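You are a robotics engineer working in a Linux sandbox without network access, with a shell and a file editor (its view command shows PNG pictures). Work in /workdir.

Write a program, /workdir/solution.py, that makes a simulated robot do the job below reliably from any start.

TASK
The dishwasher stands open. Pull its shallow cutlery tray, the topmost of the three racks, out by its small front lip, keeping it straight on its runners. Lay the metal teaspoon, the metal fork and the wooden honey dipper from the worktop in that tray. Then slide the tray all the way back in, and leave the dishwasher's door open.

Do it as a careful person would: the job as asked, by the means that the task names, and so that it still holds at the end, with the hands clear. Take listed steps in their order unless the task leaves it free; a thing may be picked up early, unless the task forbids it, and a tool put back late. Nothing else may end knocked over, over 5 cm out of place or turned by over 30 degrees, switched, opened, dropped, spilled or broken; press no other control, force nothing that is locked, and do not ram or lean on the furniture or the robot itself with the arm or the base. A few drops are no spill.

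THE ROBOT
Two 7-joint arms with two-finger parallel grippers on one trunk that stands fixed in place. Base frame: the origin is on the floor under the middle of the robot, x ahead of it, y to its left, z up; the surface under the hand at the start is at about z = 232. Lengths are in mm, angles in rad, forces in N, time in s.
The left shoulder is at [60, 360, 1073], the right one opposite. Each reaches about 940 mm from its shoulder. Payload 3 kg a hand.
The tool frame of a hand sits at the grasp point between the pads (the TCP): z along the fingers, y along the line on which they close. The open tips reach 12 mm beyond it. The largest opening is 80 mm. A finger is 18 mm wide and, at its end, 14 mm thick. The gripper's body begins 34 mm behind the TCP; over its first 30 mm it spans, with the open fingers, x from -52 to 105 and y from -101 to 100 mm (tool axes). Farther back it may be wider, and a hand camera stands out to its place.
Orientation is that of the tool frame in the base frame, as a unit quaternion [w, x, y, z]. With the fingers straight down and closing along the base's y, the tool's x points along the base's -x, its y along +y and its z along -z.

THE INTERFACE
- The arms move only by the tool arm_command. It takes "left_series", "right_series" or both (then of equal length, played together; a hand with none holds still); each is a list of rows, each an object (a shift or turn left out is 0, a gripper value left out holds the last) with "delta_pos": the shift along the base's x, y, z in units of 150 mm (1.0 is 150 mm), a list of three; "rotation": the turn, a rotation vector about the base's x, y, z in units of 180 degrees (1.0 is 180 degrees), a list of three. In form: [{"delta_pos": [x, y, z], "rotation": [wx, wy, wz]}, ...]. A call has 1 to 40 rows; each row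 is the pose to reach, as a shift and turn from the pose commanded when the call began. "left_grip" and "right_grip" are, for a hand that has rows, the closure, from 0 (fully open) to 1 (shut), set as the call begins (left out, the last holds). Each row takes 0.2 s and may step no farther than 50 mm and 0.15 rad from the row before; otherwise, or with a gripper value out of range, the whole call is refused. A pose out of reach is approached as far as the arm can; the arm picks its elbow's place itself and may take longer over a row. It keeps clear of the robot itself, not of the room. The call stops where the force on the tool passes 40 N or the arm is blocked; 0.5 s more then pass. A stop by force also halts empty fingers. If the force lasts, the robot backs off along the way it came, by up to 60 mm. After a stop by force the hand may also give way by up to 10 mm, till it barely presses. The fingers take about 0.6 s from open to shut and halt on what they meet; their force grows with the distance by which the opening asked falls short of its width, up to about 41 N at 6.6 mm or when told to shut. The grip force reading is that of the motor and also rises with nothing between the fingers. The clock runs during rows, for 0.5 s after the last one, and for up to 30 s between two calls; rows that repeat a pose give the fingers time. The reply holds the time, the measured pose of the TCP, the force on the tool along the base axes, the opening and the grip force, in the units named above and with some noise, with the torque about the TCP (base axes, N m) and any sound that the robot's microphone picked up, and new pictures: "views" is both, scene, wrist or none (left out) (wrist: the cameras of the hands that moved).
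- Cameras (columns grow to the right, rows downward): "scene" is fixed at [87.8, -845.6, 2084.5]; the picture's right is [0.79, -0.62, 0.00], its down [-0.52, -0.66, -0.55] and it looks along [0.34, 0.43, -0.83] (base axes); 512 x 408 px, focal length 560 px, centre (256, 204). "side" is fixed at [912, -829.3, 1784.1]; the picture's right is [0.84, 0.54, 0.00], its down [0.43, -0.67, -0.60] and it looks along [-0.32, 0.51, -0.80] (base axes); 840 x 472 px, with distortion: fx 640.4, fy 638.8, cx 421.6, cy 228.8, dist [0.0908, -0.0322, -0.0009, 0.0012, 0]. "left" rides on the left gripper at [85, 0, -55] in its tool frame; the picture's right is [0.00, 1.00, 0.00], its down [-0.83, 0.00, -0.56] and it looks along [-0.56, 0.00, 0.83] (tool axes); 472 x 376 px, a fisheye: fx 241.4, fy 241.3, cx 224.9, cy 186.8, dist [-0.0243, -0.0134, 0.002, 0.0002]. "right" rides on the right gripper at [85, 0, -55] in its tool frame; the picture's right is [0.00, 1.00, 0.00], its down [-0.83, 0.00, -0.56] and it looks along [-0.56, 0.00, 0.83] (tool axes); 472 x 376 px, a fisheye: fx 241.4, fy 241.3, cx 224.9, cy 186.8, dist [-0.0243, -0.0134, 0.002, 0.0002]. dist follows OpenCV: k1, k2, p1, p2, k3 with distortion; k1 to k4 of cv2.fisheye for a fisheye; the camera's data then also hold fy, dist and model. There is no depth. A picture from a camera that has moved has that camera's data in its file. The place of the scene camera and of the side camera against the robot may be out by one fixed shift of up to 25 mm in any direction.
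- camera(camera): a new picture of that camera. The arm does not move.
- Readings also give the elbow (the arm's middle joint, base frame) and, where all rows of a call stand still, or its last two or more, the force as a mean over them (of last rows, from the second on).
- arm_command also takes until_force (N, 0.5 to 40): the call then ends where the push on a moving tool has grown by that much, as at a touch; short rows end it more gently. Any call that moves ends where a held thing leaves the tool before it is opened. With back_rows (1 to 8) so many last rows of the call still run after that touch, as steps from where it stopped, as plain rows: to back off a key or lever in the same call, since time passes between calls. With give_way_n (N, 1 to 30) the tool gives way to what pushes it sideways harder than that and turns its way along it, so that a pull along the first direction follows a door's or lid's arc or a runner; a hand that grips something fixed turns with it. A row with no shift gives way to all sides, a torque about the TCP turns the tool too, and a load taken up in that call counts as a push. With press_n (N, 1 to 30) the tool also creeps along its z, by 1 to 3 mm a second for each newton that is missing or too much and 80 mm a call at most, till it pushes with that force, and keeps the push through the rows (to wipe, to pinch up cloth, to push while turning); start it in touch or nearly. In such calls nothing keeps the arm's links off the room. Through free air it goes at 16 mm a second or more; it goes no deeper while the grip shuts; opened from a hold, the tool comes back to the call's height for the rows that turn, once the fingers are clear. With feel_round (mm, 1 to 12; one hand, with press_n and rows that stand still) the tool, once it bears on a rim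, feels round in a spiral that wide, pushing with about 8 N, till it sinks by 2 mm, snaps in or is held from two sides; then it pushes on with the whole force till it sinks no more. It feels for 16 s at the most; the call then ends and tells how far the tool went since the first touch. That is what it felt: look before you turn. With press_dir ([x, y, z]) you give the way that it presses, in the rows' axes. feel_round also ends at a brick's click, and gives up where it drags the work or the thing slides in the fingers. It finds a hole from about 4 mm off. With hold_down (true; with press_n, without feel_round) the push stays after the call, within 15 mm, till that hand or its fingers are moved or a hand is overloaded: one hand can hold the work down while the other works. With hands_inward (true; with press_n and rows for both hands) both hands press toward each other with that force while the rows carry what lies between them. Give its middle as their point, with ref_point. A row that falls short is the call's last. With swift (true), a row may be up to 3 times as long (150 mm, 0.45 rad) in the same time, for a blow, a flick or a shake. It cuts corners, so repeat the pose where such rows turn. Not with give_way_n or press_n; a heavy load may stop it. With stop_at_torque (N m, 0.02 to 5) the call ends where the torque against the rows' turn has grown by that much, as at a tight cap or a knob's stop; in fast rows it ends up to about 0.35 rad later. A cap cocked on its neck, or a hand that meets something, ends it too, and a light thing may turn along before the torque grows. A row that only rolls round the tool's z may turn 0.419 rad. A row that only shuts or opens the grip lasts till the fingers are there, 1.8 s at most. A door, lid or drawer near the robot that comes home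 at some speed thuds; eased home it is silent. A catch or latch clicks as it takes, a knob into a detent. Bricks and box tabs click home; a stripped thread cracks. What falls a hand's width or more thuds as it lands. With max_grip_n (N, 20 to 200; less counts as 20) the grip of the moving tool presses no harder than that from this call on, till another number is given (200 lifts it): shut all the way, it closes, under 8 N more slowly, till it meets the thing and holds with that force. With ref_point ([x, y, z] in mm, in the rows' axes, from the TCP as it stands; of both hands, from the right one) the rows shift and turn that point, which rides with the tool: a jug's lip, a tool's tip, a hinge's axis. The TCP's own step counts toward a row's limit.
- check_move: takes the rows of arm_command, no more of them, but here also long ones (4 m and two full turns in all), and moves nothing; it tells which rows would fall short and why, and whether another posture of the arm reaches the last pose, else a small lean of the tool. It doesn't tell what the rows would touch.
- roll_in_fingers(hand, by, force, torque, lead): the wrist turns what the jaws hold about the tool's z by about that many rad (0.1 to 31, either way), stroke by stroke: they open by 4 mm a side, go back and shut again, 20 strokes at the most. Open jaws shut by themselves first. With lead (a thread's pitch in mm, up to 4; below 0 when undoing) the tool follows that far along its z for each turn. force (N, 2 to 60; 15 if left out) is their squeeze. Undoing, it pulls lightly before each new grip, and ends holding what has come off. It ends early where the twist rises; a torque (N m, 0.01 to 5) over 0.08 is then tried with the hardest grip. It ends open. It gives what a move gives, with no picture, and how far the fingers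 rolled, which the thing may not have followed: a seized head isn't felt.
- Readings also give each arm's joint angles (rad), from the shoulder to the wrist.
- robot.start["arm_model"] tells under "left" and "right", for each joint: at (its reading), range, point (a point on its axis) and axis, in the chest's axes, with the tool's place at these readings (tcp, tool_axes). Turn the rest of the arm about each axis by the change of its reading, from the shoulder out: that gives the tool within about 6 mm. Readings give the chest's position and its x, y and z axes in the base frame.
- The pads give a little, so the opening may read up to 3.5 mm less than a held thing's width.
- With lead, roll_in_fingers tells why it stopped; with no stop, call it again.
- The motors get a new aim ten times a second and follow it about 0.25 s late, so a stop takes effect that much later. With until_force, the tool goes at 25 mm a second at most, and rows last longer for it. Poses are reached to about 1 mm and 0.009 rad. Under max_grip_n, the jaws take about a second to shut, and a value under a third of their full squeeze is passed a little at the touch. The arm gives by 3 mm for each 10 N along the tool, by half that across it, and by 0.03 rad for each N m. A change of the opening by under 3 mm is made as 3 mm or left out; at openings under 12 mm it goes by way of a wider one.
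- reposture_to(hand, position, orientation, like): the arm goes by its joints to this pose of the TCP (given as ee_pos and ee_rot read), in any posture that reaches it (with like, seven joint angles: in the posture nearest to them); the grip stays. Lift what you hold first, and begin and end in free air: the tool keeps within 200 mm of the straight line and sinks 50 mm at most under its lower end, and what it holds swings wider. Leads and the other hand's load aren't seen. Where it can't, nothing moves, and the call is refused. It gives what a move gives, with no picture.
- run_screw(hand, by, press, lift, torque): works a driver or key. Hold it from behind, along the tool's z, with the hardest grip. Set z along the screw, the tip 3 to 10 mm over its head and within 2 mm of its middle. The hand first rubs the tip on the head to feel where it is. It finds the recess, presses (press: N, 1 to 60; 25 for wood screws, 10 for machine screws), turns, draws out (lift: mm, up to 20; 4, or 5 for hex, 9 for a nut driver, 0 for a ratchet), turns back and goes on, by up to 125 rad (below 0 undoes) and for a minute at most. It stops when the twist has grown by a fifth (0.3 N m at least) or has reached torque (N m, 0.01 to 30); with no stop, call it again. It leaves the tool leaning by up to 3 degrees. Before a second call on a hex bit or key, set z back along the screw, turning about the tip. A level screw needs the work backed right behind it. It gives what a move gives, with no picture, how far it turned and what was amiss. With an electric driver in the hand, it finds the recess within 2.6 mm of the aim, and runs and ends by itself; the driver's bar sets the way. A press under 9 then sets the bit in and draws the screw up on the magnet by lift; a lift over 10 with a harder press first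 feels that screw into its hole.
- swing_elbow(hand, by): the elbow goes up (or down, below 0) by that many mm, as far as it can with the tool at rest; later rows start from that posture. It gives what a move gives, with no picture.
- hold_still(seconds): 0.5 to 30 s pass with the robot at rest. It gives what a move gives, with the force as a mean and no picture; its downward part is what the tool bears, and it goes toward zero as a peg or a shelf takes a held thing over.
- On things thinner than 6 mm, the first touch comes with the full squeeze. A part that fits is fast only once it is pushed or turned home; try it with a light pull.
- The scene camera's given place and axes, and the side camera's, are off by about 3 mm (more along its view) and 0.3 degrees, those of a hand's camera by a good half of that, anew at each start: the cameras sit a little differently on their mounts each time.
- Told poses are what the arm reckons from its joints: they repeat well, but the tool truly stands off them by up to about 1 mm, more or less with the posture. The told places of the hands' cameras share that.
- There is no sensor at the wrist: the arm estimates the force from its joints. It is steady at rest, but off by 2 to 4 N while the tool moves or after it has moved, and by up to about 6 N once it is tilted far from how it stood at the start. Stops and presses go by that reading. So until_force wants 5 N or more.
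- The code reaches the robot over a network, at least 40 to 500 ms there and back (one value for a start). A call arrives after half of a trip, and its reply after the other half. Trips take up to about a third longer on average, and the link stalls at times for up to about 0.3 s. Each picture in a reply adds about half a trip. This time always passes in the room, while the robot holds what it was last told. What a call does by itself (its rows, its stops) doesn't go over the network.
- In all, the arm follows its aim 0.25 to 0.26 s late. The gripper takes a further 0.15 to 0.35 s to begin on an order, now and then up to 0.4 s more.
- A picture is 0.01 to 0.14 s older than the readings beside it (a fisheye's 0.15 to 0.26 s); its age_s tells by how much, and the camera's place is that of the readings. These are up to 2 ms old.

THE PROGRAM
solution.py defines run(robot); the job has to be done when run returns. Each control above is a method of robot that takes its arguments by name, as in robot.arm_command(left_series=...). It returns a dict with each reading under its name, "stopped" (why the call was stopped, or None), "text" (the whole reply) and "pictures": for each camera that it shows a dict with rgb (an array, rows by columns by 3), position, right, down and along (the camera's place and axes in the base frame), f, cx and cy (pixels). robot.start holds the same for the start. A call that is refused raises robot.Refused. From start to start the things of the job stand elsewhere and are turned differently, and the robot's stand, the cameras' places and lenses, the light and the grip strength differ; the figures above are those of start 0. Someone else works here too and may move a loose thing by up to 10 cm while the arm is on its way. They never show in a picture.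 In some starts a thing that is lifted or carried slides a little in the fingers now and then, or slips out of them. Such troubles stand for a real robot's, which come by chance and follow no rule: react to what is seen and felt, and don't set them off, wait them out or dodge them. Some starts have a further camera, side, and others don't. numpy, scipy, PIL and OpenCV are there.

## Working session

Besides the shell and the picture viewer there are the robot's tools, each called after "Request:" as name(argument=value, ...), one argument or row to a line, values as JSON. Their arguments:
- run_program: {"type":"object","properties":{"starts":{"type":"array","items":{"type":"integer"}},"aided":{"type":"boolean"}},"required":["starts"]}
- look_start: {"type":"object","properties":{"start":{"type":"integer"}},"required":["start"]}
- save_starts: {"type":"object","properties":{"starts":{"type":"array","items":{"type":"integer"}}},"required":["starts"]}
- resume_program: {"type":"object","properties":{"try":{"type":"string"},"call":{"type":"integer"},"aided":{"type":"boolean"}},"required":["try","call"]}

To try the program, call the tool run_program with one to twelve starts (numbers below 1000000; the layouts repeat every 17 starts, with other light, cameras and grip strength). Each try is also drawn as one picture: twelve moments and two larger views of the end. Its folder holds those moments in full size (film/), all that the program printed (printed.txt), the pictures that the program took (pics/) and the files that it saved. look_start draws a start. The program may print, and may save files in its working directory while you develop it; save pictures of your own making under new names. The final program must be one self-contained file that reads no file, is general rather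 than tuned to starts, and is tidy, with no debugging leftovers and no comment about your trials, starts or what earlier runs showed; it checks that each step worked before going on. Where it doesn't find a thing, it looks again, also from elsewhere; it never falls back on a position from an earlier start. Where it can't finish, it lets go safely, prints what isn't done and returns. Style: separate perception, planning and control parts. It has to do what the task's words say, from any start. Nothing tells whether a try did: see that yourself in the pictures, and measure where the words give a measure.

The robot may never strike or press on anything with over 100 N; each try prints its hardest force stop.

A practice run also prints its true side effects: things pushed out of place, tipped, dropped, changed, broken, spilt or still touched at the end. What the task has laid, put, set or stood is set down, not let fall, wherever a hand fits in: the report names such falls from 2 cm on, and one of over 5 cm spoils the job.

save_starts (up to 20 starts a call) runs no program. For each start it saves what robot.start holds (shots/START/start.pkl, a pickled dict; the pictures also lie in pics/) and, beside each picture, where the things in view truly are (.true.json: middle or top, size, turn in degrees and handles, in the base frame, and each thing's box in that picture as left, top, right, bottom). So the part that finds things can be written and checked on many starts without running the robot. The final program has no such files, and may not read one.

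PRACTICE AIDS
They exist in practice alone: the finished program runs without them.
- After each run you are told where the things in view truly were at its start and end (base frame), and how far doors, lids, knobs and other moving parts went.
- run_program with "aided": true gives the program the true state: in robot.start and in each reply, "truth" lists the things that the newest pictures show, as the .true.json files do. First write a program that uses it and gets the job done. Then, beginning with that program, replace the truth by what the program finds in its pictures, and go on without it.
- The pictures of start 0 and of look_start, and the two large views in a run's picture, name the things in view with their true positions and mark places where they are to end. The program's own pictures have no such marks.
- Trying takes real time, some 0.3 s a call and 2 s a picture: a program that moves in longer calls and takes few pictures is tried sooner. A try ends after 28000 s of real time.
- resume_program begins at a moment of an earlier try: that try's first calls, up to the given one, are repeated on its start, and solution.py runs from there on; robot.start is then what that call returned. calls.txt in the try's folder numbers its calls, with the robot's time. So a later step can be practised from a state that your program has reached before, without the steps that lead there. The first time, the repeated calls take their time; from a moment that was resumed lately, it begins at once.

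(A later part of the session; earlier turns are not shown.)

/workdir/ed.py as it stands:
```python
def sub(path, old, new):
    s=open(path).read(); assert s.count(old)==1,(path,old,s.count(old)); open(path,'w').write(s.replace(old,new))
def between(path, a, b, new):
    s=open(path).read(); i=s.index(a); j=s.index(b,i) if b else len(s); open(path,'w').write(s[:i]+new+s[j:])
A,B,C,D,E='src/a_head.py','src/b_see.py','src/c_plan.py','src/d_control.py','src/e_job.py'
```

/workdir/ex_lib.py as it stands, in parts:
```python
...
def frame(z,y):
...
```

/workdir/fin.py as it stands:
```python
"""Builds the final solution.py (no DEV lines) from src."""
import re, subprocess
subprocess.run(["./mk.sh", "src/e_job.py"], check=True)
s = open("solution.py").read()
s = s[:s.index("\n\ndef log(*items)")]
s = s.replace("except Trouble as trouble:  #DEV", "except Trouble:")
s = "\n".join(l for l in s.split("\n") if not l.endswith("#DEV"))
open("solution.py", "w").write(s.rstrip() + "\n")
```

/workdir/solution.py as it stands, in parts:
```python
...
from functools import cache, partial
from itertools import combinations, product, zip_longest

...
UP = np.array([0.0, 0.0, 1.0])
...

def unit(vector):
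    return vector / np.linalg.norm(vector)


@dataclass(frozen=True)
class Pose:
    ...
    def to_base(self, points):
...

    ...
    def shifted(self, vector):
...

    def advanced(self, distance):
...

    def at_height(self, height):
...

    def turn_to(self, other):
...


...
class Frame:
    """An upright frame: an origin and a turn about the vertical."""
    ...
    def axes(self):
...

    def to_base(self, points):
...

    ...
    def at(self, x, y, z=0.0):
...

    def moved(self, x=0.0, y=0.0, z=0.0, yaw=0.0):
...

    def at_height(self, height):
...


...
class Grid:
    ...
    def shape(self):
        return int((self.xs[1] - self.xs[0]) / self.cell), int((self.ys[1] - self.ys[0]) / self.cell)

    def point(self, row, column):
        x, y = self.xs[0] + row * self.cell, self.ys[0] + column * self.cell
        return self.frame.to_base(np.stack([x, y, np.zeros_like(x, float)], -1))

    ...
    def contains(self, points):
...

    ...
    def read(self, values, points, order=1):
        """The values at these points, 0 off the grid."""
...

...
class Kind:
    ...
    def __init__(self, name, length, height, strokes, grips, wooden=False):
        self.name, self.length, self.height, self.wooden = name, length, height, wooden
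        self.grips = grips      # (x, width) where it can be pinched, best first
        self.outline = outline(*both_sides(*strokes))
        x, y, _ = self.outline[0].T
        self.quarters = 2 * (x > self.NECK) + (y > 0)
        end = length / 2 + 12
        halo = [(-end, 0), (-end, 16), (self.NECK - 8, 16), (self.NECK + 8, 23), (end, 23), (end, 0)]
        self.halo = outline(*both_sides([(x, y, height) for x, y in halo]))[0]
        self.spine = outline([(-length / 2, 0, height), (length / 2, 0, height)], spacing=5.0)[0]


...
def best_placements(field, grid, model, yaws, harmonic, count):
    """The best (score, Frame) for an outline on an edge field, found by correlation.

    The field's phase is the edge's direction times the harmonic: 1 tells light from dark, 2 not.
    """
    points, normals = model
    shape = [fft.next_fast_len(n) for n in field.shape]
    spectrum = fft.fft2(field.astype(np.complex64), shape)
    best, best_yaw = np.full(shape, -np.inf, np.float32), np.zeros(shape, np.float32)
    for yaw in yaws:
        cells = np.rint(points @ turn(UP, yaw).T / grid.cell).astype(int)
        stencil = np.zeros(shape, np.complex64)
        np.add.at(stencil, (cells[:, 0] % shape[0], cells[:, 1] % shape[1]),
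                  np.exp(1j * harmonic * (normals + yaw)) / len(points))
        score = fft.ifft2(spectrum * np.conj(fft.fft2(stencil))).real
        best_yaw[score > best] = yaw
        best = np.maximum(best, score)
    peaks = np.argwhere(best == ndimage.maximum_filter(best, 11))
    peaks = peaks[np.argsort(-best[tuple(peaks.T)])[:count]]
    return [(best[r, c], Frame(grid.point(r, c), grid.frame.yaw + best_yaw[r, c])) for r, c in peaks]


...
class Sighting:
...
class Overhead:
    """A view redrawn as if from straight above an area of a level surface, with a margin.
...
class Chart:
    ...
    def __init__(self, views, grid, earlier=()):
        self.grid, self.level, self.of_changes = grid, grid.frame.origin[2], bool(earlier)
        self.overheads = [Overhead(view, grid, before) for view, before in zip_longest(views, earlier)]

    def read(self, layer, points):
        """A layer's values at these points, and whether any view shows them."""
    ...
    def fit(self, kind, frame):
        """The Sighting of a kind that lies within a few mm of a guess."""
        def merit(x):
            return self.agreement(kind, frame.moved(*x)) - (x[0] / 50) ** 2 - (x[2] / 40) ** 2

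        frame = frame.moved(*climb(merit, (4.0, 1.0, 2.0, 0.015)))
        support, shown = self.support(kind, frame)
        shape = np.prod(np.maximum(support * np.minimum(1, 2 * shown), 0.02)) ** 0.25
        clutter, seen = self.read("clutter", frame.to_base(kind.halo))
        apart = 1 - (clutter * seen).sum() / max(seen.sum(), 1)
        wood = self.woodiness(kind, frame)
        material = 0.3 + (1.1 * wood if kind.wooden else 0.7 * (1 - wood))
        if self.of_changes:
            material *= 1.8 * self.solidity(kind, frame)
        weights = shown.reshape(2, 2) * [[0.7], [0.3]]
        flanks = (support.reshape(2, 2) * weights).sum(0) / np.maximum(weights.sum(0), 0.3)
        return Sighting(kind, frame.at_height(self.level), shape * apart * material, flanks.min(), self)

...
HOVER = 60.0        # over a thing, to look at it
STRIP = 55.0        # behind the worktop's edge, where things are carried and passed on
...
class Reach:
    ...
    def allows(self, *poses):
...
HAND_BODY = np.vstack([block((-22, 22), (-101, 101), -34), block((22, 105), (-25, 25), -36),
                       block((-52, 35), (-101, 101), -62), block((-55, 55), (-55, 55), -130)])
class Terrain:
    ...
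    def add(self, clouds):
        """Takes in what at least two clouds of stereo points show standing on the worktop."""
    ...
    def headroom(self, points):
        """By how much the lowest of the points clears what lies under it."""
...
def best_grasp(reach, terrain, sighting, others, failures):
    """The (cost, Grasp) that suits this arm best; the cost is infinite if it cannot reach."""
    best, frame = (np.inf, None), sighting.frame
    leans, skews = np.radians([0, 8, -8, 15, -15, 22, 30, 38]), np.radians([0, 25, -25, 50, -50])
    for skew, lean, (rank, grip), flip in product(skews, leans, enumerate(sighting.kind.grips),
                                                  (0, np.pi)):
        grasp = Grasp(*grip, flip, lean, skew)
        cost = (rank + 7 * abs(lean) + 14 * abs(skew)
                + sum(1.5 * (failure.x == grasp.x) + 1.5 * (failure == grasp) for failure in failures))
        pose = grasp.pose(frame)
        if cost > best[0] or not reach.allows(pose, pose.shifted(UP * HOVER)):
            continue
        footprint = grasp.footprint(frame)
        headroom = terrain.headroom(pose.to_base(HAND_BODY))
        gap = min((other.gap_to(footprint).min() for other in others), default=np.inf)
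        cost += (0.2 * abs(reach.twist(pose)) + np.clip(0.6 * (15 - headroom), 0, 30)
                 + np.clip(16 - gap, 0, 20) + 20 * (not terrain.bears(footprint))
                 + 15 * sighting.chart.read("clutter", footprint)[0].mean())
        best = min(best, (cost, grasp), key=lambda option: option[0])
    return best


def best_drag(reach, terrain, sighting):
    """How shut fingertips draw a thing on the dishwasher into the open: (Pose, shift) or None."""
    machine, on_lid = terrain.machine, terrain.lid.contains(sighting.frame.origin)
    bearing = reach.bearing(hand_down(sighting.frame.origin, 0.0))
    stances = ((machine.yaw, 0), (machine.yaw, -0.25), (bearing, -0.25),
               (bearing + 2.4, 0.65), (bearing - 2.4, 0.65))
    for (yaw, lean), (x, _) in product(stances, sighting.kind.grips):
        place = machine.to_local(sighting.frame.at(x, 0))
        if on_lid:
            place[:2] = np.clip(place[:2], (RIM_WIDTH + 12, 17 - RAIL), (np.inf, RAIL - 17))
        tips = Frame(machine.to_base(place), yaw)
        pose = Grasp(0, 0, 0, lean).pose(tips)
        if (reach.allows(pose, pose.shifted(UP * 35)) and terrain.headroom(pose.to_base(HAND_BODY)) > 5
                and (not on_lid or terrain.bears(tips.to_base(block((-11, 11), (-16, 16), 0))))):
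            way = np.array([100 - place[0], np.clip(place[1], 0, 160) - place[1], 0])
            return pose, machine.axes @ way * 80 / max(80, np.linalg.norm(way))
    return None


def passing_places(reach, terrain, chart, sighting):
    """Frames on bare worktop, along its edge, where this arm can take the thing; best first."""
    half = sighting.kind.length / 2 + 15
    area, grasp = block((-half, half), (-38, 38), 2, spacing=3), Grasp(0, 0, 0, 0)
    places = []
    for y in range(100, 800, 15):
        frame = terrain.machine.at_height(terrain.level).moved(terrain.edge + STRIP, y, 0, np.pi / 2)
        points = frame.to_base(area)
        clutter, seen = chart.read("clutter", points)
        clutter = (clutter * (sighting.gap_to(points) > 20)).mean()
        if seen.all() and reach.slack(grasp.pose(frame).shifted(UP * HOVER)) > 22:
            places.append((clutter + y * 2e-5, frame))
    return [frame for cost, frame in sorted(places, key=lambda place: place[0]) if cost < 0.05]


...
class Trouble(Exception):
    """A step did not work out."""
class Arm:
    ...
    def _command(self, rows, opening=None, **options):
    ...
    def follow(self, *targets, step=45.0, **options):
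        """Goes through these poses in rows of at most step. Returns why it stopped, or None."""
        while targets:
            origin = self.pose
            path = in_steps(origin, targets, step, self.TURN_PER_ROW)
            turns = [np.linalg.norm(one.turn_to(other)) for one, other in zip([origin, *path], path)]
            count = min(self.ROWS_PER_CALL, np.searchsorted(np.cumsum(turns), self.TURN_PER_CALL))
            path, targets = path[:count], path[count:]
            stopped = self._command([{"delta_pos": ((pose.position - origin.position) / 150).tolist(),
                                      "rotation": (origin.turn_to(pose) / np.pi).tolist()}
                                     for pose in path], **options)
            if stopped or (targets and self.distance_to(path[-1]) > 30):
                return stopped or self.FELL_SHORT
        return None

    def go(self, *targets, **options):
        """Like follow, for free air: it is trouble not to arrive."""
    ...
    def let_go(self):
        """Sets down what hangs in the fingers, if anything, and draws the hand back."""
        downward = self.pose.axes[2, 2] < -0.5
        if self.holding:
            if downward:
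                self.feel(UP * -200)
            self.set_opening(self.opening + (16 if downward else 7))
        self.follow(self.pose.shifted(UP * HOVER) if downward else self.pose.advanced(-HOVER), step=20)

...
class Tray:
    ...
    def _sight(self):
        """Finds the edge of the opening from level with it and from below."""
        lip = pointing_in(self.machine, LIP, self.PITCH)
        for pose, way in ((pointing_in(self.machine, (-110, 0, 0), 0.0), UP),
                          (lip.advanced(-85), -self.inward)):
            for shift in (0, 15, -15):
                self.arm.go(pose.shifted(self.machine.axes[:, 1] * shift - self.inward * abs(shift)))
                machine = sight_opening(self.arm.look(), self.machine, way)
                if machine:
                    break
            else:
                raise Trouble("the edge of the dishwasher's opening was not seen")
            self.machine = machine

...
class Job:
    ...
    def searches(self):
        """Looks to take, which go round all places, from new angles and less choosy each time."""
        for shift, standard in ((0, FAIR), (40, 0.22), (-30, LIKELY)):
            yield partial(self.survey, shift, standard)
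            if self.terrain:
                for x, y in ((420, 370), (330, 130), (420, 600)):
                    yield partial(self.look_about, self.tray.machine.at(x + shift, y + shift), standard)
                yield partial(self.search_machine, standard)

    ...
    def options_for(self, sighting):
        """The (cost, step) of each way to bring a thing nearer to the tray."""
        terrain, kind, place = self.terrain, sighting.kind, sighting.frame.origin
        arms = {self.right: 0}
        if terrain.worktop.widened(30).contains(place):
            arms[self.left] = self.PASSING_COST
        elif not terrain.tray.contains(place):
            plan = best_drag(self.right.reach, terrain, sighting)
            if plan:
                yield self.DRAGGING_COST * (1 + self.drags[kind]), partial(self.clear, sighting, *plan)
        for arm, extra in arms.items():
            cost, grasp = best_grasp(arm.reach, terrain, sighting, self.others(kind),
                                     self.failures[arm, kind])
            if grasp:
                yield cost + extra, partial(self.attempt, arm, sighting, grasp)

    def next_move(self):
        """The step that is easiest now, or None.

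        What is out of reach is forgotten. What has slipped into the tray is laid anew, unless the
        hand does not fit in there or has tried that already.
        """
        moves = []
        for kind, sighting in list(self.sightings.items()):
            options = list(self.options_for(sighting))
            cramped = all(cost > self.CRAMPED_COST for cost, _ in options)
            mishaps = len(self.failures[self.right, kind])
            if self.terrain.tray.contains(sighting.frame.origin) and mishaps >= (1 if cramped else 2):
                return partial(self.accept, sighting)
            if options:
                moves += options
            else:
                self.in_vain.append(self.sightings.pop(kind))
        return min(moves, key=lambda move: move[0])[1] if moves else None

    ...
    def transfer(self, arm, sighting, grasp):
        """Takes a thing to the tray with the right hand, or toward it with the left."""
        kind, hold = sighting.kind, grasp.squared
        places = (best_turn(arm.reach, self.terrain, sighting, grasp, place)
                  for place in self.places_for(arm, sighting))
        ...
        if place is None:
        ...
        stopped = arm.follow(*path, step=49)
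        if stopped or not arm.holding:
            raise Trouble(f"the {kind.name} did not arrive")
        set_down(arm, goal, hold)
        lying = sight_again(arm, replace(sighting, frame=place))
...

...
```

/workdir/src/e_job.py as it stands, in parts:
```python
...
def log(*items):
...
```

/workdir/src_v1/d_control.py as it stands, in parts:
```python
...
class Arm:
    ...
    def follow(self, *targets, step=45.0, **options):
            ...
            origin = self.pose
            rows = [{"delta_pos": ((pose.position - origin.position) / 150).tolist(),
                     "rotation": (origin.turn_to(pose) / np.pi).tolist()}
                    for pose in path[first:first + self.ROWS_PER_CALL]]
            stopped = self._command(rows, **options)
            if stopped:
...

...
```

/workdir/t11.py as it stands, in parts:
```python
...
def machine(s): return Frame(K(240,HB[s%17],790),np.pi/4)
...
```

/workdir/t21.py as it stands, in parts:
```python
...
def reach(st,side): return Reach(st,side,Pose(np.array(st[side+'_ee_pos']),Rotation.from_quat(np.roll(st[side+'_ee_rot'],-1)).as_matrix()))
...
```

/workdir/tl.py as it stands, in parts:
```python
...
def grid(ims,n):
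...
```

```bash
cd /workdir && cat > e39.py <<'EOF'
from ed import *
sub(A, '''        return int((self.xs[1] - self.xs[0]) / self.cell), int((self.ys[1] - self.ys[0]) / self.cell)''',
 '''        return tuple(int((high - low) / self.cell) for low, high in (self.xs, self.ys))''')
sub(A, '''        halo = [(-end, 0), (-end, 16), (self.NECK - 8, 16), (self.NECK + 8, 23), (end, 23), (end, 0)]''',
 '''        halo = [(-end, 0), (-end, 16), (self.NECK - 8, 16),
                (self.NECK + 8, 23), (end, 23), (end, 0)]''')
sub(B, '''    return [(best[r, c], Frame(grid.point(r, c), grid.frame.yaw + best_yaw[r, c])) for r, c in peaks]''',
 '''    return [(best[row, column], Frame(grid.point(row, column), grid.frame.yaw + best_yaw[row, column]))
            for row, column in peaks]'''.replace('row, column', 'r, c'))
sub(B, '''        self.overheads = [Overhead(view, grid, before) for view, before in zip_longest(views, earlier)]''',
 '''        self.overheads = [Overhead(view, grid, before)
                          for view, before in zip_longest(views, earlier)]''')
sub(B, '''        return Sighting(kind, frame.at_height(self.level), shape * apart * material, flanks.min(), self)''',
 '''        score = shape * apart * material
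        return Sighting(kind, frame.at_height(self.level), score, flanks.min(), self)''')
sub(C, '''        cost = (rank + 7 * abs(lean) + 14 * abs(skew)
                + sum(1.5 * (failure.x == grasp.x) + 1.5 * (failure == grasp) for failure in failures))''',
 '''        repeats = sum(int(failure.x == grasp.x) + int(failure == grasp) for failure in failures)
        cost = rank + 7 * abs(lean) + 14 * abs(skew) + 1.5 * repeats''')
sub(C, '''        if (reach.allows(pose, pose.shifted(UP * 35)) and terrain.headroom(pose.to_base(HAND_BODY)) > 5
''', '''        if (reach.allows(pose, pose.shifted(UP * 35))
                and terrain.headroom(pose.to_base(HAND_BODY)) > 5
''')
sub(C, '''        frame = terrain.machine.at_height(terrain.level).moved(terrain.edge + STRIP, y, 0, np.pi / 2)''',
 '''        frame = terrain.worktop.frame.moved(terrain.edge + STRIP, y, 0, np.pi / 2)''')
sub(D, '''            turns = [np.linalg.norm(one.turn_to(other)) for one, other in zip([origin, *path], path)]
''', '''            turns = [np.linalg.norm(one.turn_to(other)) for one, other in pairwise([origin, *path])]
''')
sub(A, 'from itertools import combinations, product, zip_longest', 'from itertools import combinations, pairwise, product, zip_longest')
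sub(D, '''            stopped = self._command([{"delta_pos": ((pose.position - origin.position) / 150).tolist(),
                                      "rotation": (origin.turn_to(pose) / np.pi).tolist()}
                                     for pose in path], **options)
''', '''            rows = [{"delta_pos": ((pose.position - origin.position) / 150).tolist(),
                     "rotation": (origin.turn_to(pose) / np.pi).tolist()} for pose in path]
            stopped = self._command(rows, **options)
''')
sub(D, '''        self.follow(self.pose.shifted(UP * HOVER) if downward else self.pose.advanced(-HOVER), step=20)''',
 '''        clear = self.pose.shifted(UP * HOVER) if downward else self.pose.advanced(-HOVER)
        self.follow(clear, step=20)''')
sub(E, '''            for shift in (0, 15, -15):
                self.arm.go(pose.shifted(self.machine.axes[:, 1] * shift - self.inward * abs(shift)))''',
 '''            for shift in (0, 15, -15):
                self.arm.go(pose.shifted(self.machine.axes @ (-abs(shift), shift, 0)))''')
sub(E, '''                    yield partial(self.look_about, self.tray.machine.at(x + shift, y + shift), standard)''',
 '''                    place = self.tray.machine.at(x + shift, y + shift)
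                    yield partial(self.look_about, place, standard)''')
sub(E, '''                yield self.DRAGGING_COST * (1 + self.drags[kind]), partial(self.clear, sighting, *plan)''',
 '''                cost = self.DRAGGING_COST * (1 + self.drags[kind])
                yield cost, partial(self.clear, sighting, *plan)''')
sub(E, '''            mishaps = len(self.failures[self.right, kind])
            if self.terrain.tray.contains(sighting.frame.origin) and mishaps >= (1 if cramped else 2):
''', '''            tried = len(self.failures[self.right, kind]) >= (1 if cramped else 2)
            if tried and self.terrain.tray.contains(sighting.frame.origin):
''')
EOF
python e39.py && python fin.py && python -c "import solution" && awk 'length>100 {print FNR": "length": "$0}' solution.py; python - <<'EOF'
import ast,re,collections
s=open('/workdir/solution.py').read()
t=ast.parse(s)
defs=set()
for n in ast.walk(t):
    if isinstance(n,(ast.FunctionDef,ast.ClassDef)): defs.add(n.name)
    elif isinstance(n,ast.Name) and isinstance(n.ctx,ast.Store): defs.add(n.id)
    elif isinstance(n,ast.Attribute) and isinstance(n.ctx,ast.Store): defs.add(n.attr)
    elif isinstance(n,ast.alias): defs.add(n.asname or n.name)
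    elif isinstance(n,ast.arg): defs.add(n.arg)
for d in sorted(defs):
    if len(re.findall(r'\b'+re.escape(d)+r'\b',s))<2: print('unused',d)
# unused locals
for f in ast.walk(t):
    if isinstance(f,ast.FunctionDef):
        st={n.id for n in ast.walk(f) if isinstance(n,ast.Name) and isinstance(n.ctx,ast.Store)}|{a.arg for a in f.args.args}
        ld={n.id for n in ast.walk(f) if isinstance(n,ast.Name) and isinstance(n.ctx,ast.Load)}
        u=st-ld-{'_','self'}
        if u: print(f.name,u)
EOF
sed -n '/^class Job/,$p' solution.py | sed -n '55,85p;125,150p'
```

```text
unused unit
    @property
    def missing(self):
        return [kind for kind in KINDS if kind not in self.sightings and kind not in self.laid]

    def others(self, kind):
        return [other for other in (self.sightings | self.laid).values() if other.kind is not kind]

    def note(self, charts, standard):
        """Takes note of the missing things that these charts show at least so well."""
        def credit(sighting):
            if any(map(sighting.overlaps, self.others(sighting.kind))):
                return 0
            doubts = sum(other.kind is sighting.kind and other.overlaps(sighting)
                         for other in self.in_vain)
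            score = sighting.score * 0.88 ** doubts
            return score if score >= standard else 0

        found = identify(charts, self.missing, cache(credit))
        self.sightings.update({sighting.kind: sighting for sighting in found})
        return found

    def survey(self, shift, standard):
        """Looks over the worktop with the left hand, and more closely at what is doubtful."""
        machine = self.tray.machine
        views = self.views_from(self.left, survey_lookouts(self.left.reach, machine, shift))
        clouds = worktop_clouds(views, machine)
        if not self.terrain:
            level = worktop_level(clouds)
            if level is None:
                return
            self.terrain = Terrain(machine, level, worktop_edge(views, machine.at_height(level)))
        terrain, kind, place = self.terrain, sighting.kind, sighting.frame.origin
        arms = {self.right: 0}
        if terrain.worktop.widened(30).contains(place):
            arms[self.left] = self.PASSING_COST
        elif not terrain.tray.contains(place):
            plan = best_drag(self.right.reach, terrain, sighting)
            if plan:
                cost = self.DRAGGING_COST * (1 + self.drags[kind])
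                yield cost, partial(self.clear, sighting, *plan)
        for arm, extra in arms.items():
            cost, grasp = best_grasp(arm.reach, terrain, sighting, self.others(kind),
                                     self.failures[arm, kind])
            if grasp:
                yield cost + extra, partial(self.attempt, arm, sighting, grasp)

    def next_move(self):
        """The step that is easiest now, or None.

        What is out of reach is forgotten. What has slipped into the tray is laid anew, unless the
        hand does not fit in there or has tried that already.
        """
        moves = []
        for kind, sighting in list(self.sightings.items()):
            options = list(self.options_for(sighting))
            cramped = all(cost > self.CRAMPED_COST for cost, _ in options)
            tried = len(self.failures[self.right, kind]) >= (1 if cramped else 2)
```

```bash
cd /workdir && python - <<'EOF'
from ed import *
sub(A, '''def unit(vector):
    return vector / np.linalg.norm(vector)


''', '')
EOF
python fin.py && python -c "import solution" && cp solution.py solution_f1.py && rm -rf src_v4 && cp -r src src_v4
```

```text
(no output)
```

Request:
run_program(
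  starts=[100,101,102,103,104,105,106,107,108,109],
)

```text
start 100: the program ran to its end; ended at 316 s after 125 calls; force stops 0; side effects: none; picture: runs/028_start100/film.png
truly, at the start (base frame, mm): teaspoon middle [771.0, 78.0, 901.0], turned 45.0 degrees; table fork middle [830.0, 355.0, 901.0], turned -138.0 degrees; honey dipper middle [655.0, 131.0, 909.0], turned 37.0 degrees; panel clip middle [914.0, 61.0, 903.0], turned 5.0 degrees
truly, at the end (base frame, mm): dishwasher cutlery rack middle [969.0, -230.0, 734.0], slid to 0.0 (shut 0.0, open 420.0); teaspoon middle [898.0, -263.0, 739.0], turned 135.0 degrees; table fork middle [844.0, -316.0, 739.0], turned 135.0 degrees; honey dipper middle [953.0, -213.0, 747.0], turned -46.0 degrees
truly, parts that move: dishwasher cutlery rack slides from 0 (shut) to 420 (open) mm: 0 at the start, 0 to 420 on the way, 0 at the end; dishwasher upper rack slides from 0 (shut) to 420 (open) mm: 0 at the start, 0 to 0 on the way, 0 at the end; upper spray arm turns from 0 (shut) to 360 (open) degrees: 0 at the start, 0 to 0 on the way, 0 at the end; drill battery catch turns from 0 (shut) to 10 (open) degrees: -0 at the start, -0 to -0 on the way, -0 at the end; drill direction switch slides from -5 (shut) to 5 (open) mm: 5 at the start, 5 to 5 on the way, 5 at the end; drill trigger slides from 0 (shut) to 8 (open) mm: -0 at the start, -0 to -0 on the way, -0 at the end; drill chuck turns from 0 (shut) to 360 (open) degrees: 0 at the start, 0 to 0 on the way, 0 at the end; tap lever turns from 0 (shut) to 60 (open) degrees: -0 at the start, -0 to -0 on the way, -0 at the end

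start 101: the program ran to its end; ended at 332 s after 131 calls; force stops 0; side effects: none; picture: runs/028_start101/film.png
truly, at the start (base frame, mm): teaspoon middle [703.0, 61.0, 901.0], turned -107.0 degrees; table fork middle [665.0, 212.0, 901.0], turned 45.0 degrees; honey dipper middle [642.0, 263.0, 909.0], turned 52.0 degrees; torx screw middle [754.0, 16.0, 901.0], turned 34.0 degrees
truly, at the end (base frame, mm): dishwasher cutlery rack middle [898.0, -159.0, 734.0], slid to 0.0 (shut 0.0, open 420.0); teaspoon middle [888.0, -146.0, 739.0], turned 135.0 degrees; table fork middle [838.0, -201.0, 739.0], turned -45.0 degrees; honey dipper middle [781.0, -250.0, 747.0], turned 135.0 degrees
truly, parts that move: dishwasher cutlery rack slides from 0 (shut) to 420 (open) mm: 0 at the start, 0 to 420 on the way, 0 at the end; dishwasher upper rack slides from 0 (shut) to 420 (open) mm: 0 at the start, 0 to 0 on the way, 0 at the end; upper spray arm turns from 0 (shut) to 360 (open) degrees: 0 at the start, 0 to 0 on the way, 0 at the end; drill chuck turns from 0 (shut) to 360 (open) degrees: 0 at the start, 0 to 0 on the way, 0 at the end

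start 102: the program ran to its end; ended at 363 s after 143 calls; force stops 0; side effects: none; picture: runs/028_start102/film.png
truly, at the start (base frame, mm): dishwasher cutlery rack middle [934.0, -195.0, 734.0], slid to 0.0 (shut 0.0, open 420.0); teaspoon middle [664.0, 274.0, 901.0], turned -125.0 degrees; table fork middle [690.0, 109.0, 901.0], turned -150.0 degrees; honey dipper middle [757.0, 57.0, 909.0], turned -134.0 degrees; panel clip middle [878.0, 97.0, 903.0], turned 5.0 degrees; stubby orange screwdriver middle [946.0, -10.0, 908.0], turned -37.0 degrees; driver bit middle [931.0, -42.0, 900.0], turned -17.0 degrees
truly, at the end (base frame, mm): dishwasher cutlery rack middle [934.0, -194.0, 734.0], slid to 0.0 (shut 0.0, open 420.0); teaspoon middle [814.0, -286.0, 739.0], turned -45.0 degrees; table fork middle [921.0, -177.0, 739.0], turned 135.0 degrees; honey dipper middle [866.0, -233.0, 745.0], turned -41.0 degrees
truly, parts that move: dishwasher cutlery rack slides from 0 (shut) to 420 (open) mm: 0 at the start, 0 to 420 on the way, 0 at the end; dishwasher upper rack slides from 0 (shut) to 420 (open) mm: 0 at the start, 0 to 0 on the way, 0 at the end; upper spray arm turns from 0 (shut) to 360 (open) degrees: 0 at the start, 0 to 0 on the way, 0 at the end; drill chuck turns from 0 (shut) to 360 (open) degrees: 0 at the start, 0 to 0 on the way, 0 at the end; drill battery catch turns from 0 (shut) to 10 (open) degrees: -0 at the start, -0 to -0 on the way, -0 at the end

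start 103: the program ran to its end; ended at 311 s after 127 calls; force stops 0; side effects: none; picture: runs/028_start103/film.png
truly, at the start (base frame, mm): dishwasher cutlery rack middle [969.0, -230.0, 734.0], slid to 0.0 (shut 0.0, open 420.0); teaspoon middle [742.0, 28.0, 901.0], turned 34.0 degrees; table fork middle [735.0, 142.0, 901.0], turned 45.0 degrees; honey dipper middle [629.0, 181.0, 909.0], turned -65.0 degrees; panel clip middle [914.0, 61.0, 903.0], turned 5.0 degrees
truly, at the end (base frame, mm): dishwasher cutlery rack middle [969.0, -230.0, 734.0], slid to 0.0 (shut 0.0, open 420.0); teaspoon middle [948.0, -208.0, 739.0], turned -45.0 degrees; table fork middle [847.0, -318.0, 739.0], turned 135.0 degrees; honey dipper middle [898.0, -263.0, 747.0], turned -46.0 degrees; kitchen tap spout middle [595.0, 821.0, 1203.0], turned to -46.0 degrees (shut -52.0, open 42.0)
truly, parts that move: dishwasher cutlery rack slides from 0 (shut) to 420 (open) mm: 0 at the start, 0 to 420 on the way, 0 at the end; kitchen tap spout turns from -52 (shut) to 42 (open) degrees: -46 at the start, -46 to -46 on the way, -46 at the end; drill direction switch slides from -5 (shut) to 5 (open) mm: 5 at the start, 5 to 5 on the way, 5 at the end; dishwasher upper rack slides from 0 (shut) to 420 (open) mm: 0 at the start, 0 to 0 on the way, 0 at the end; upper spray arm turns from 0 (shut) to 360 (open) degrees: 0 at the start, 0 to 0 on the way, 0 at the end; drill trigger slides from 0 (shut) to 8 (open) mm: -0 at the start, -0 to -0 on the way, -0 at the end; drill chuck turns from 0 (shut) to 360 (open) degrees: 0 at the start, 0 to 0 on the way, 0 at the end; drill battery catch turns from 0 (shut) to 10 (open) degrees: -0 at the start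, -0 to -0 on the way, -0 at the end

start 104: the program ran to its end; ended at 291 s after 129 calls; force stops 0; side effects: none; picture: runs/028_start104/film.png
truly, at the start (base frame, mm): teaspoon middle [735.0, 55.0, 901.0], turned 27.0 degrees; table fork middle [605.0, 125.0, 901.0], turned 138.0 degrees; honey dipper middle [770.0, 261.0, 909.0], turned -50.0 degrees; panel clip middle [878.0, 97.0, 903.0], turned 5.0 degrees; dishwasher filter middle [955.0, 295.0, 956.0], turned -33.0 degrees; stubby orange screwdriver middle [946.0, -10.0, 908.0], turned -37.0 degrees; driver bit middle [931.0, -42.0, 900.0], turned -17.0 degrees
truly, at the end (base frame, mm): dishwasher cutlery rack middle [934.0, -194.0, 734.0], slid to 0.0 (shut 0.0, open 420.0); teaspoon middle [917.0, -175.0, 739.0], turned -45.0 degrees; table fork middle [866.0, -231.0, 739.0], turned 135.0 degrees; honey dipper middle [812.0, -285.0, 747.0], turned -45.0 degrees
truly, parts that move: dishwasher cutlery rack slides from 0 (shut) to 420 (open) mm: 0 at the start, 0 to 420 on the way, 0 at the end; dishwasher upper rack slides from 0 (shut) to 420 (open) mm: 0 at the start, 0 to 0 on the way, 0 at the end; upper spray arm turns from 0 (shut) to 360 (open) degrees: 0 at the start, 0 to 0 on the way, 0 at the end; drill chuck turns from 0 (shut) to 360 (open) degrees: 0 at the start, 0 to 0 on the way, 0 at the end; drill battery catch turns from 0 (shut) to 10 (open) degrees: -0 at the start, -0 to -0 on the way, -0 at the end

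start 105: the program ran to its end; ended at 384 s after 171 calls; force stops 0; side effects: none; picture: runs/028_start105/film.png
truly, at the start (base frame, mm): dishwasher cutlery rack middle [934.0, -195.0, 734.0], slid to 0.0 (shut 0.0, open 420.0); teaspoon middle [719.0, 72.0, 901.0], turned 62.0 degrees; table fork middle [706.0, 194.0, 901.0], turned -133.0 degrees; honey dipper middle [672.0, 249.0, 909.0], turned -117.0 degrees; torx screw middle [789.0, -19.0, 901.0], turned 34.0 degrees
truly, at the end (base frame, mm): dishwasher cutlery rack middle [934.0, -194.0, 734.0], slid to 0.0 (shut 0.0, open 420.0); teaspoon middle [917.0, -176.0, 739.0], turned -46.0 degrees; table fork middle [864.0, -228.0, 739.0], turned -44.0 degrees; honey dipper middle [806.0, -280.0, 747.0], turned -44.0 degrees
truly, parts that move: dishwasher cutlery rack slides from 0 (shut) to 420 (open) mm: 0 at the start, 0 to 420 on the way, 0 at the end; drill direction switch slides from -5 (shut) to 5 (open) mm: 5 at the start, 5 to 5 on the way, 5 at the end; drill trigger slides from 0 (shut) to 8 (open) mm: -0 at the start, -0 to -0 on the way, -0 at the end; dishwasher upper rack slides from 0 (shut) to 420 (open) mm: 0 at the start, 0 to 0 on the way, 0 at the end; upper spray arm turns from 0 (shut) to 360 (open) degrees: 0 at the start, 0 to 0 on the way, 0 at the end; drill chuck turns from 0 (shut) to 360 (open) degrees: 0 at the start, 0 to 0 on the way, 0 at the end; drill battery catch turns from 0 (shut) to 10 (open) degrees: -0 at the start, -0 to -0 on the way, -0 at the end

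start 106: the program ran to its end; ended at 343 s after 149 calls; force stops 0; side effects: none; picture: runs/028_start106/film.png
truly, at the start (base frame, mm): teaspoon middle [790.0, 46.0, 901.0], turned 139.0 degrees; table fork middle [651.0, 165.0, 901.0], turned -137.0 degrees; honey dipper middle [662.0, 272.0, 909.0], turned -127.0 degrees
truly, at the end (base frame, mm): dishwasher cutlery rack middle [934.0, -194.0, 734.0], slid to 0.0 (shut 0.0, open 420.0); teaspoon middle [866.0, -231.0, 739.0], turned 135.0 degrees; table fork middle [920.0, -179.0, 739.0], turned 135.0 degrees; honey dipper middle [814.0, -284.0, 747.0], turned 135.0 degrees
truly, parts that move: dishwasher cutlery rack slides from 0 (shut) to 420 (open) mm: 0 at the start, 0 to 420 on the way, 0 at the end; dishwasher upper rack slides from 0 (shut) to 420 (open) mm: 0 at the start, 0 to 0 on the way, 0 at the end; upper spray arm turns from 0 (shut) to 360 (open) degrees: 0 at the start, 0 to 0 on the way, 0 at the end; drill chuck turns from 0 (shut) to 360 (open) degrees: 0 at the start, 0 to 0 on the way, 0 at the end; drill battery catch turns from 0 (shut) to 10 (open) degrees: -0 at the start, -0 to -0 on the way, -0 at the end

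start 107: the program ran to its end; ended at 313 s after 130 calls; force stops 0; side effects: none; picture: runs/028_start107/film.png
truly, at the start (base frame, mm): dishwasher cutlery rack middle [934.0, -195.0, 734.0], slid to 0.0 (shut 0.0, open 420.0); teaspoon middle [741.0, 44.0, 901.0], turned 1.0 degrees; table fork middle [728.0, 174.0, 901.0], turned -141.0 degrees; honey dipper middle [596.0, 210.0, 909.0], turned -72.0 degrees; torx screw middle [789.0, -19.0, 901.0], turned 34.0 degrees; panel clip middle [878.0, 97.0, 903.0], turned 5.0 degrees
truly, at the end (base frame, mm): dishwasher cutlery rack middle [934.0, -194.0, 734.0], slid to 0.0 (shut 0.0, open 420.0); teaspoon middle [915.0, -172.0, 739.0], turned -45.0 degrees; table fork middle [815.0, -285.0, 739.0], turned -45.0 degrees; honey dipper middle [869.0, -233.0, 747.0], turned -45.0 degrees
truly, parts that move: dishwasher cutlery rack slides from 0 (shut) to 420 (open) mm: 0 at the start, 0 to 420 on the way, 0 at the end; drill direction switch slides from -5 (shut) to 5 (open) mm: 5 at the start, 5 to 5 on the way, 5 at the end; dishwasher upper rack slides from 0 (shut) to 420 (open) mm: 0 at the start, 0 to 0 on the way, 0 at the end; upper spray arm turns from 0 (shut) to 360 (open) degrees: 0 at the start, 0 to 0 on the way, 0 at the end; drill chuck turns from 0 (shut) to 360 (open) degrees: 0 at the start, 0 to 0 on the way, 0 at the end; drill battery catch turns from 0 (shut) to 10 (open) degrees: -0 at the start, -0 to -0 on the way, -0 at the end

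start 108: the program ran to its end; ended at 368 s after 150 calls; force stops 0; side effects: none; picture: runs/028_start108/film.png
truly, at the start (base frame, mm): dishwasher cutlery rack middle [898.0, -160.0, 734.0], slid to 0.0 (shut 0.0, open 420.0); teaspoon middle [651.0, 320.0, 901.0], turned -146.0 degrees; table fork middle [665.0, 212.0, 901.0], turned 45.0 degrees; honey dipper middle [562.0, 260.0, 909.0], turned -49.0 degrees; panel clip middle [843.0, 132.0, 903.0], turned 5.0 degrees; torx screw middle [754.0, 16.0, 901.0], turned 34.0 degrees; dishwasher filter middle [919.0, 330.0, 956.0], turned -33.0 degrees; stubby orange screwdriver middle [910.0, 25.0, 908.0], turned -37.0 degrees; driver bit middle [895.0, -7.0, 900.0], turned -17.0 degrees; lower spray arm middle [1008.0, 260.0, 907.0], turned 74.0 degrees; drill chuck middle [1013.0, -56.0, 1097.0], turned to 0.0 degrees (shut 0.0, open 360.0); small red screwdriver middle [1000.0, 60.0, 903.0], turned -139.0 degrees
truly, at the end (base frame, mm): dishwasher cutlery rack middle [898.0, -159.0, 734.0], slid to 0.0 (shut 0.0, open 420.0); teaspoon middle [833.0, -196.0, 739.0], turned 135.0 degrees; table fork middle [886.0, -142.0, 739.0], turned 134.0 degrees; honey dipper middle [779.0, -249.0, 747.0], turned -45.0 degrees
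truly, parts that move: dishwasher cutlery rack slides from 0 (shut) to 420 (open) mm: 0 at the start, 0 to 420 on the way, 0 at the end; drill chuck turns from 0 (shut) to 360 (open) degrees: 0 at the start, 0 to 0 on the way, 0 at the end; drill direction switch slides from -5 (shut) to 5 (open) mm: 5 at the start, 5 to 5 on the way, 5 at the end; dishwasher upper rack slides from 0 (shut) to 420 (open) mm: 0 at the start, 0 to 0 on the way, 0 at the end; upper spray arm turns from 0 (shut) to 360 (open) degrees: 0 at the start, 0 to 0 on the way, 0 at the end; drill trigger slides from 0 (shut) to 8 (open) mm: -0 at the start, -0 to -0 on the way, -0 at the end; drill battery catch turns from 0 (shut) to 10 (open) degrees: -0 at the start, -0 to -0 on the way, -0 at the end

start 109: the program ran to its end; ended at 350 s after 148 calls; force stops 0; side effects: none; picture: runs/028_start109/film.png
truly, at the start (base frame, mm): dishwasher cutlery rack middle [934.0, -195.0, 734.0], slid to 0.0 (shut 0.0, open 420.0); teaspoon middle [834.0, -110.0, 901.0], turned 135.0 degrees; table fork middle [700.0, 177.0, 901.0], turned 45.0 degrees; honey dipper middle [608.0, 186.0, 909.0], turned -128.0 degrees; torx screw middle [789.0, -19.0, 901.0], turned 34.0 degrees; panel clip middle [878.0, 97.0, 903.0], turned 5.0 degrees
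truly, at the end (base frame, mm): dishwasher cutlery rack middle [934.0, -194.0, 734.0], slid to 0.0 (shut 0.0, open 420.0); teaspoon middle [812.0, -285.0, 739.0], turned 135.0 degrees; table fork middle [866.0, -232.0, 739.0], turned 135.0 degrees; honey dipper middle [919.0, -180.0, 747.0], turned 135.0 degrees
truly, parts that move: dishwasher cutlery rack slides from 0 (shut) to 420 (open) mm: 0 at the start, 0 to 420 on the way, 0 at the end; drill direction switch slides from -5 (shut) to 5 (open) mm: 5 at the start, 5 to 5 on the way, 5 at the end; dishwasher upper rack slides from 0 (shut) to 420 (open) mm: 0 at the start, 0 to 0 on the way, 0 at the end; upper spray arm turns from 0 (shut) to 360 (open) degrees: 0 at the start, 0 to 0 on the way, 0 at the end; drill chuck turns from 0 (shut) to 360 (open) degrees: 0 at the start, 0 to 0 on the way, 0 at the end; drill battery catch turns from 0 (shut) to 10 (open) degrees: -0 at the start, -0 to -0 on the way, -0 at the end; drill trigger slides from 0 (shut) to 8 (open) mm: -0 at the start, -0 to -0 on the way, -0 at the end
```

```bash
cd /workdir && for d in runs/028_*; do echo "$d: printed=[$(cat $d/printed.txt)] $(ls $d | tr '\n' ' ')"; done; ls runs/028_start102/film; grep -il "thud" runs/028_*/calls.txt; head -5 runs/028_start102/calls.txt
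```

```text
runs/028_start100: printed=[] calls.txt film film.png pics printed.txt solution.py 
runs/028_start101: printed=[] calls.txt film film.png pics printed.txt solution.py 
runs/028_start102: printed=[] calls.txt film film.png pics printed.txt solution.py 
runs/028_start103: printed=[] calls.txt film film.png pics printed.txt solution.py 
runs/028_start104: printed=[] calls.txt film film.png pics printed.txt solution.py 
runs/028_start105: printed=[] calls.txt film film.png pics printed.txt solution.py 
runs/028_start106: printed=[] calls.txt film film.png pics printed.txt solution.py 
runs/028_start107: printed=[] calls.txt film film.png pics printed.txt solution.py 
runs/028_start108: printed=[] calls.txt film film.png pics printed.txt solution.py 
runs/028_start109: printed=[] calls.txt film film.png pics printed.txt solution.py 
00_0s.png
01_19s.png
02_47s.png
03_64s.png
04_85s.png
05_113s.png
06_148s.png
07_178s.png
08_216s.png
09_255s.png
10_319s.png
11_363s.png
1 4.1 s arm_command
2 6.9 s arm_command
3 7.9 s arm_command
4 11.7 s arm_command
5 13.8 s arm_command
```

View /workdir/runs/028_start102/film.png

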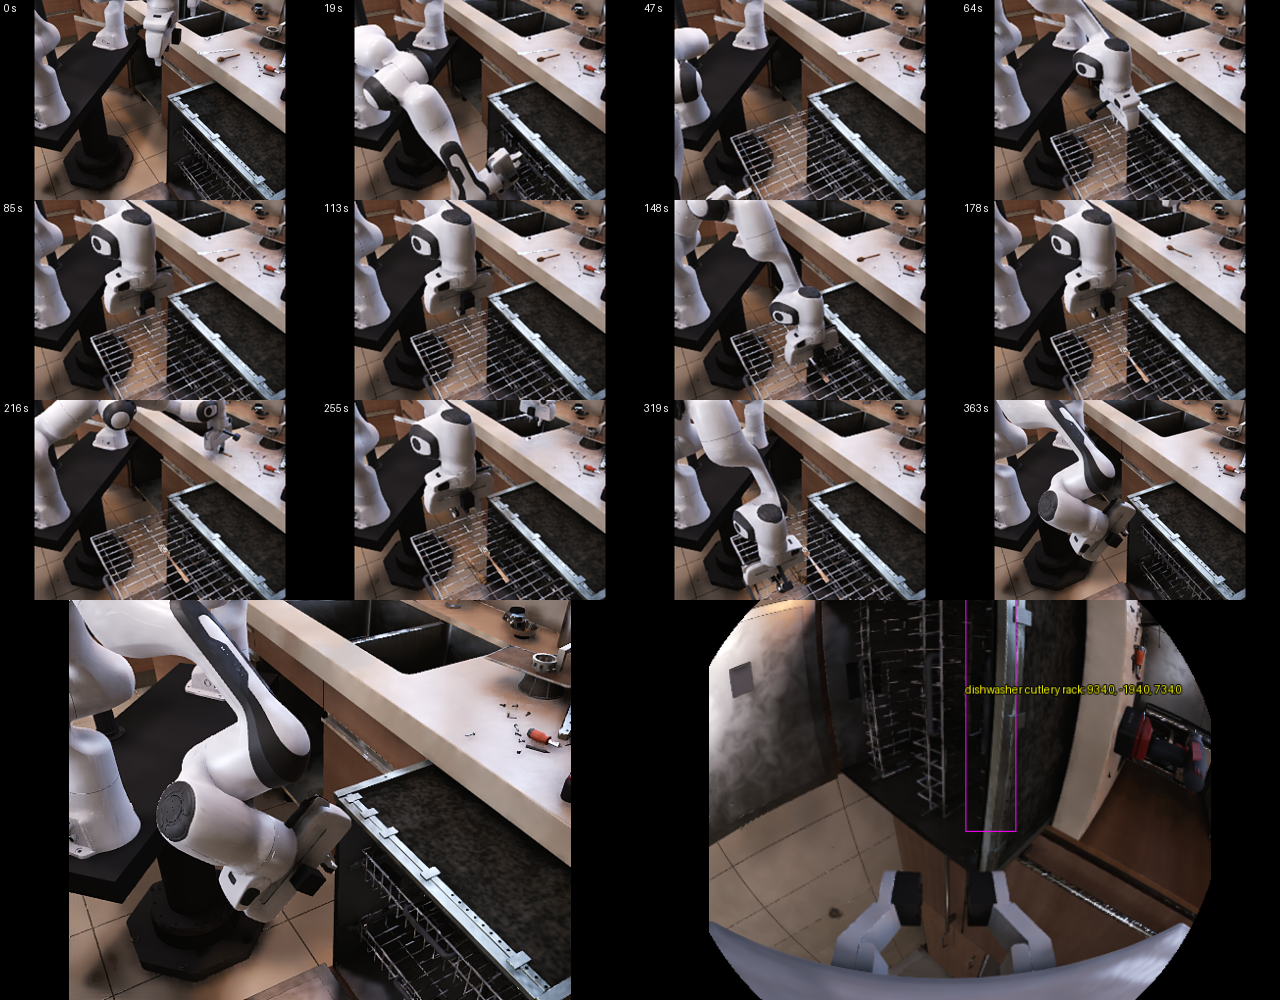

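```bash
cd /workdir && python - <<'EOF'
from ed import *
sub(E, '''        except Trouble as trouble:  #DEV
            log('TROUBLE', trouble, 'hand', arm.pose.position.round())  #DEV
''', '''        except Trouble as trouble:
            print(f"Looking again, as {trouble}.")
            log('TROUBLE', trouble, 'hand', arm.pose.position.round())  #DEV
''')
sub(E, '''            except Trouble as trouble:  #DEV
                log('TROUBLE outer', trouble)  #DEV
''', '''            except Trouble as trouble:
                print(f"Trying another way, as {trouble}.")
                log('TROUBLE outer', trouble)  #DEV
''')
sub(E, '''        if stopped or not arm.holding:
            raise Trouble(f"the {kind.name} did not arrive")
''', '''        if not arm.holding:
            raise Trouble(f"the {kind.name} slipped out of the fingers")
        if stopped:
            raise Trouble(f"the {kind.name} did not arrive: {stopped}")
''')
EOF
python fin.py && python -c "import solution" && cp solution.py solution_f2.py && rm -rf src_v4 && cp -r src src_v4 && cat > pr.sh <<'EOF'
#!/bin/bash
for d in /workdir/runs/$1_*; do echo "$(basename $d): $(cat $d/printed.txt | cut -c1-110 | tr '\n' '|')"; done
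EOF
chmod +x pr.sh; diff solution_f1.py solution.py
```

```text
1366,1367c1366,1369
<         if stopped or not arm.holding:
<             raise Trouble(f"the {kind.name} did not arrive")
---
>         if not arm.holding:
>             raise Trouble(f"the {kind.name} slipped out of the fingers")
>         if stopped:
>             raise Trouble(f"the {kind.name} did not arrive: {stopped}")
1377c1379,1380
<         except Trouble:
---
>         except Trouble as trouble:
>             print(f"Looking again, as {trouble}.")
1406c1409,1410
<             except Trouble:
---
>             except Trouble as trouble:
>                 print(f"Trying another way, as {trouble}.")
```

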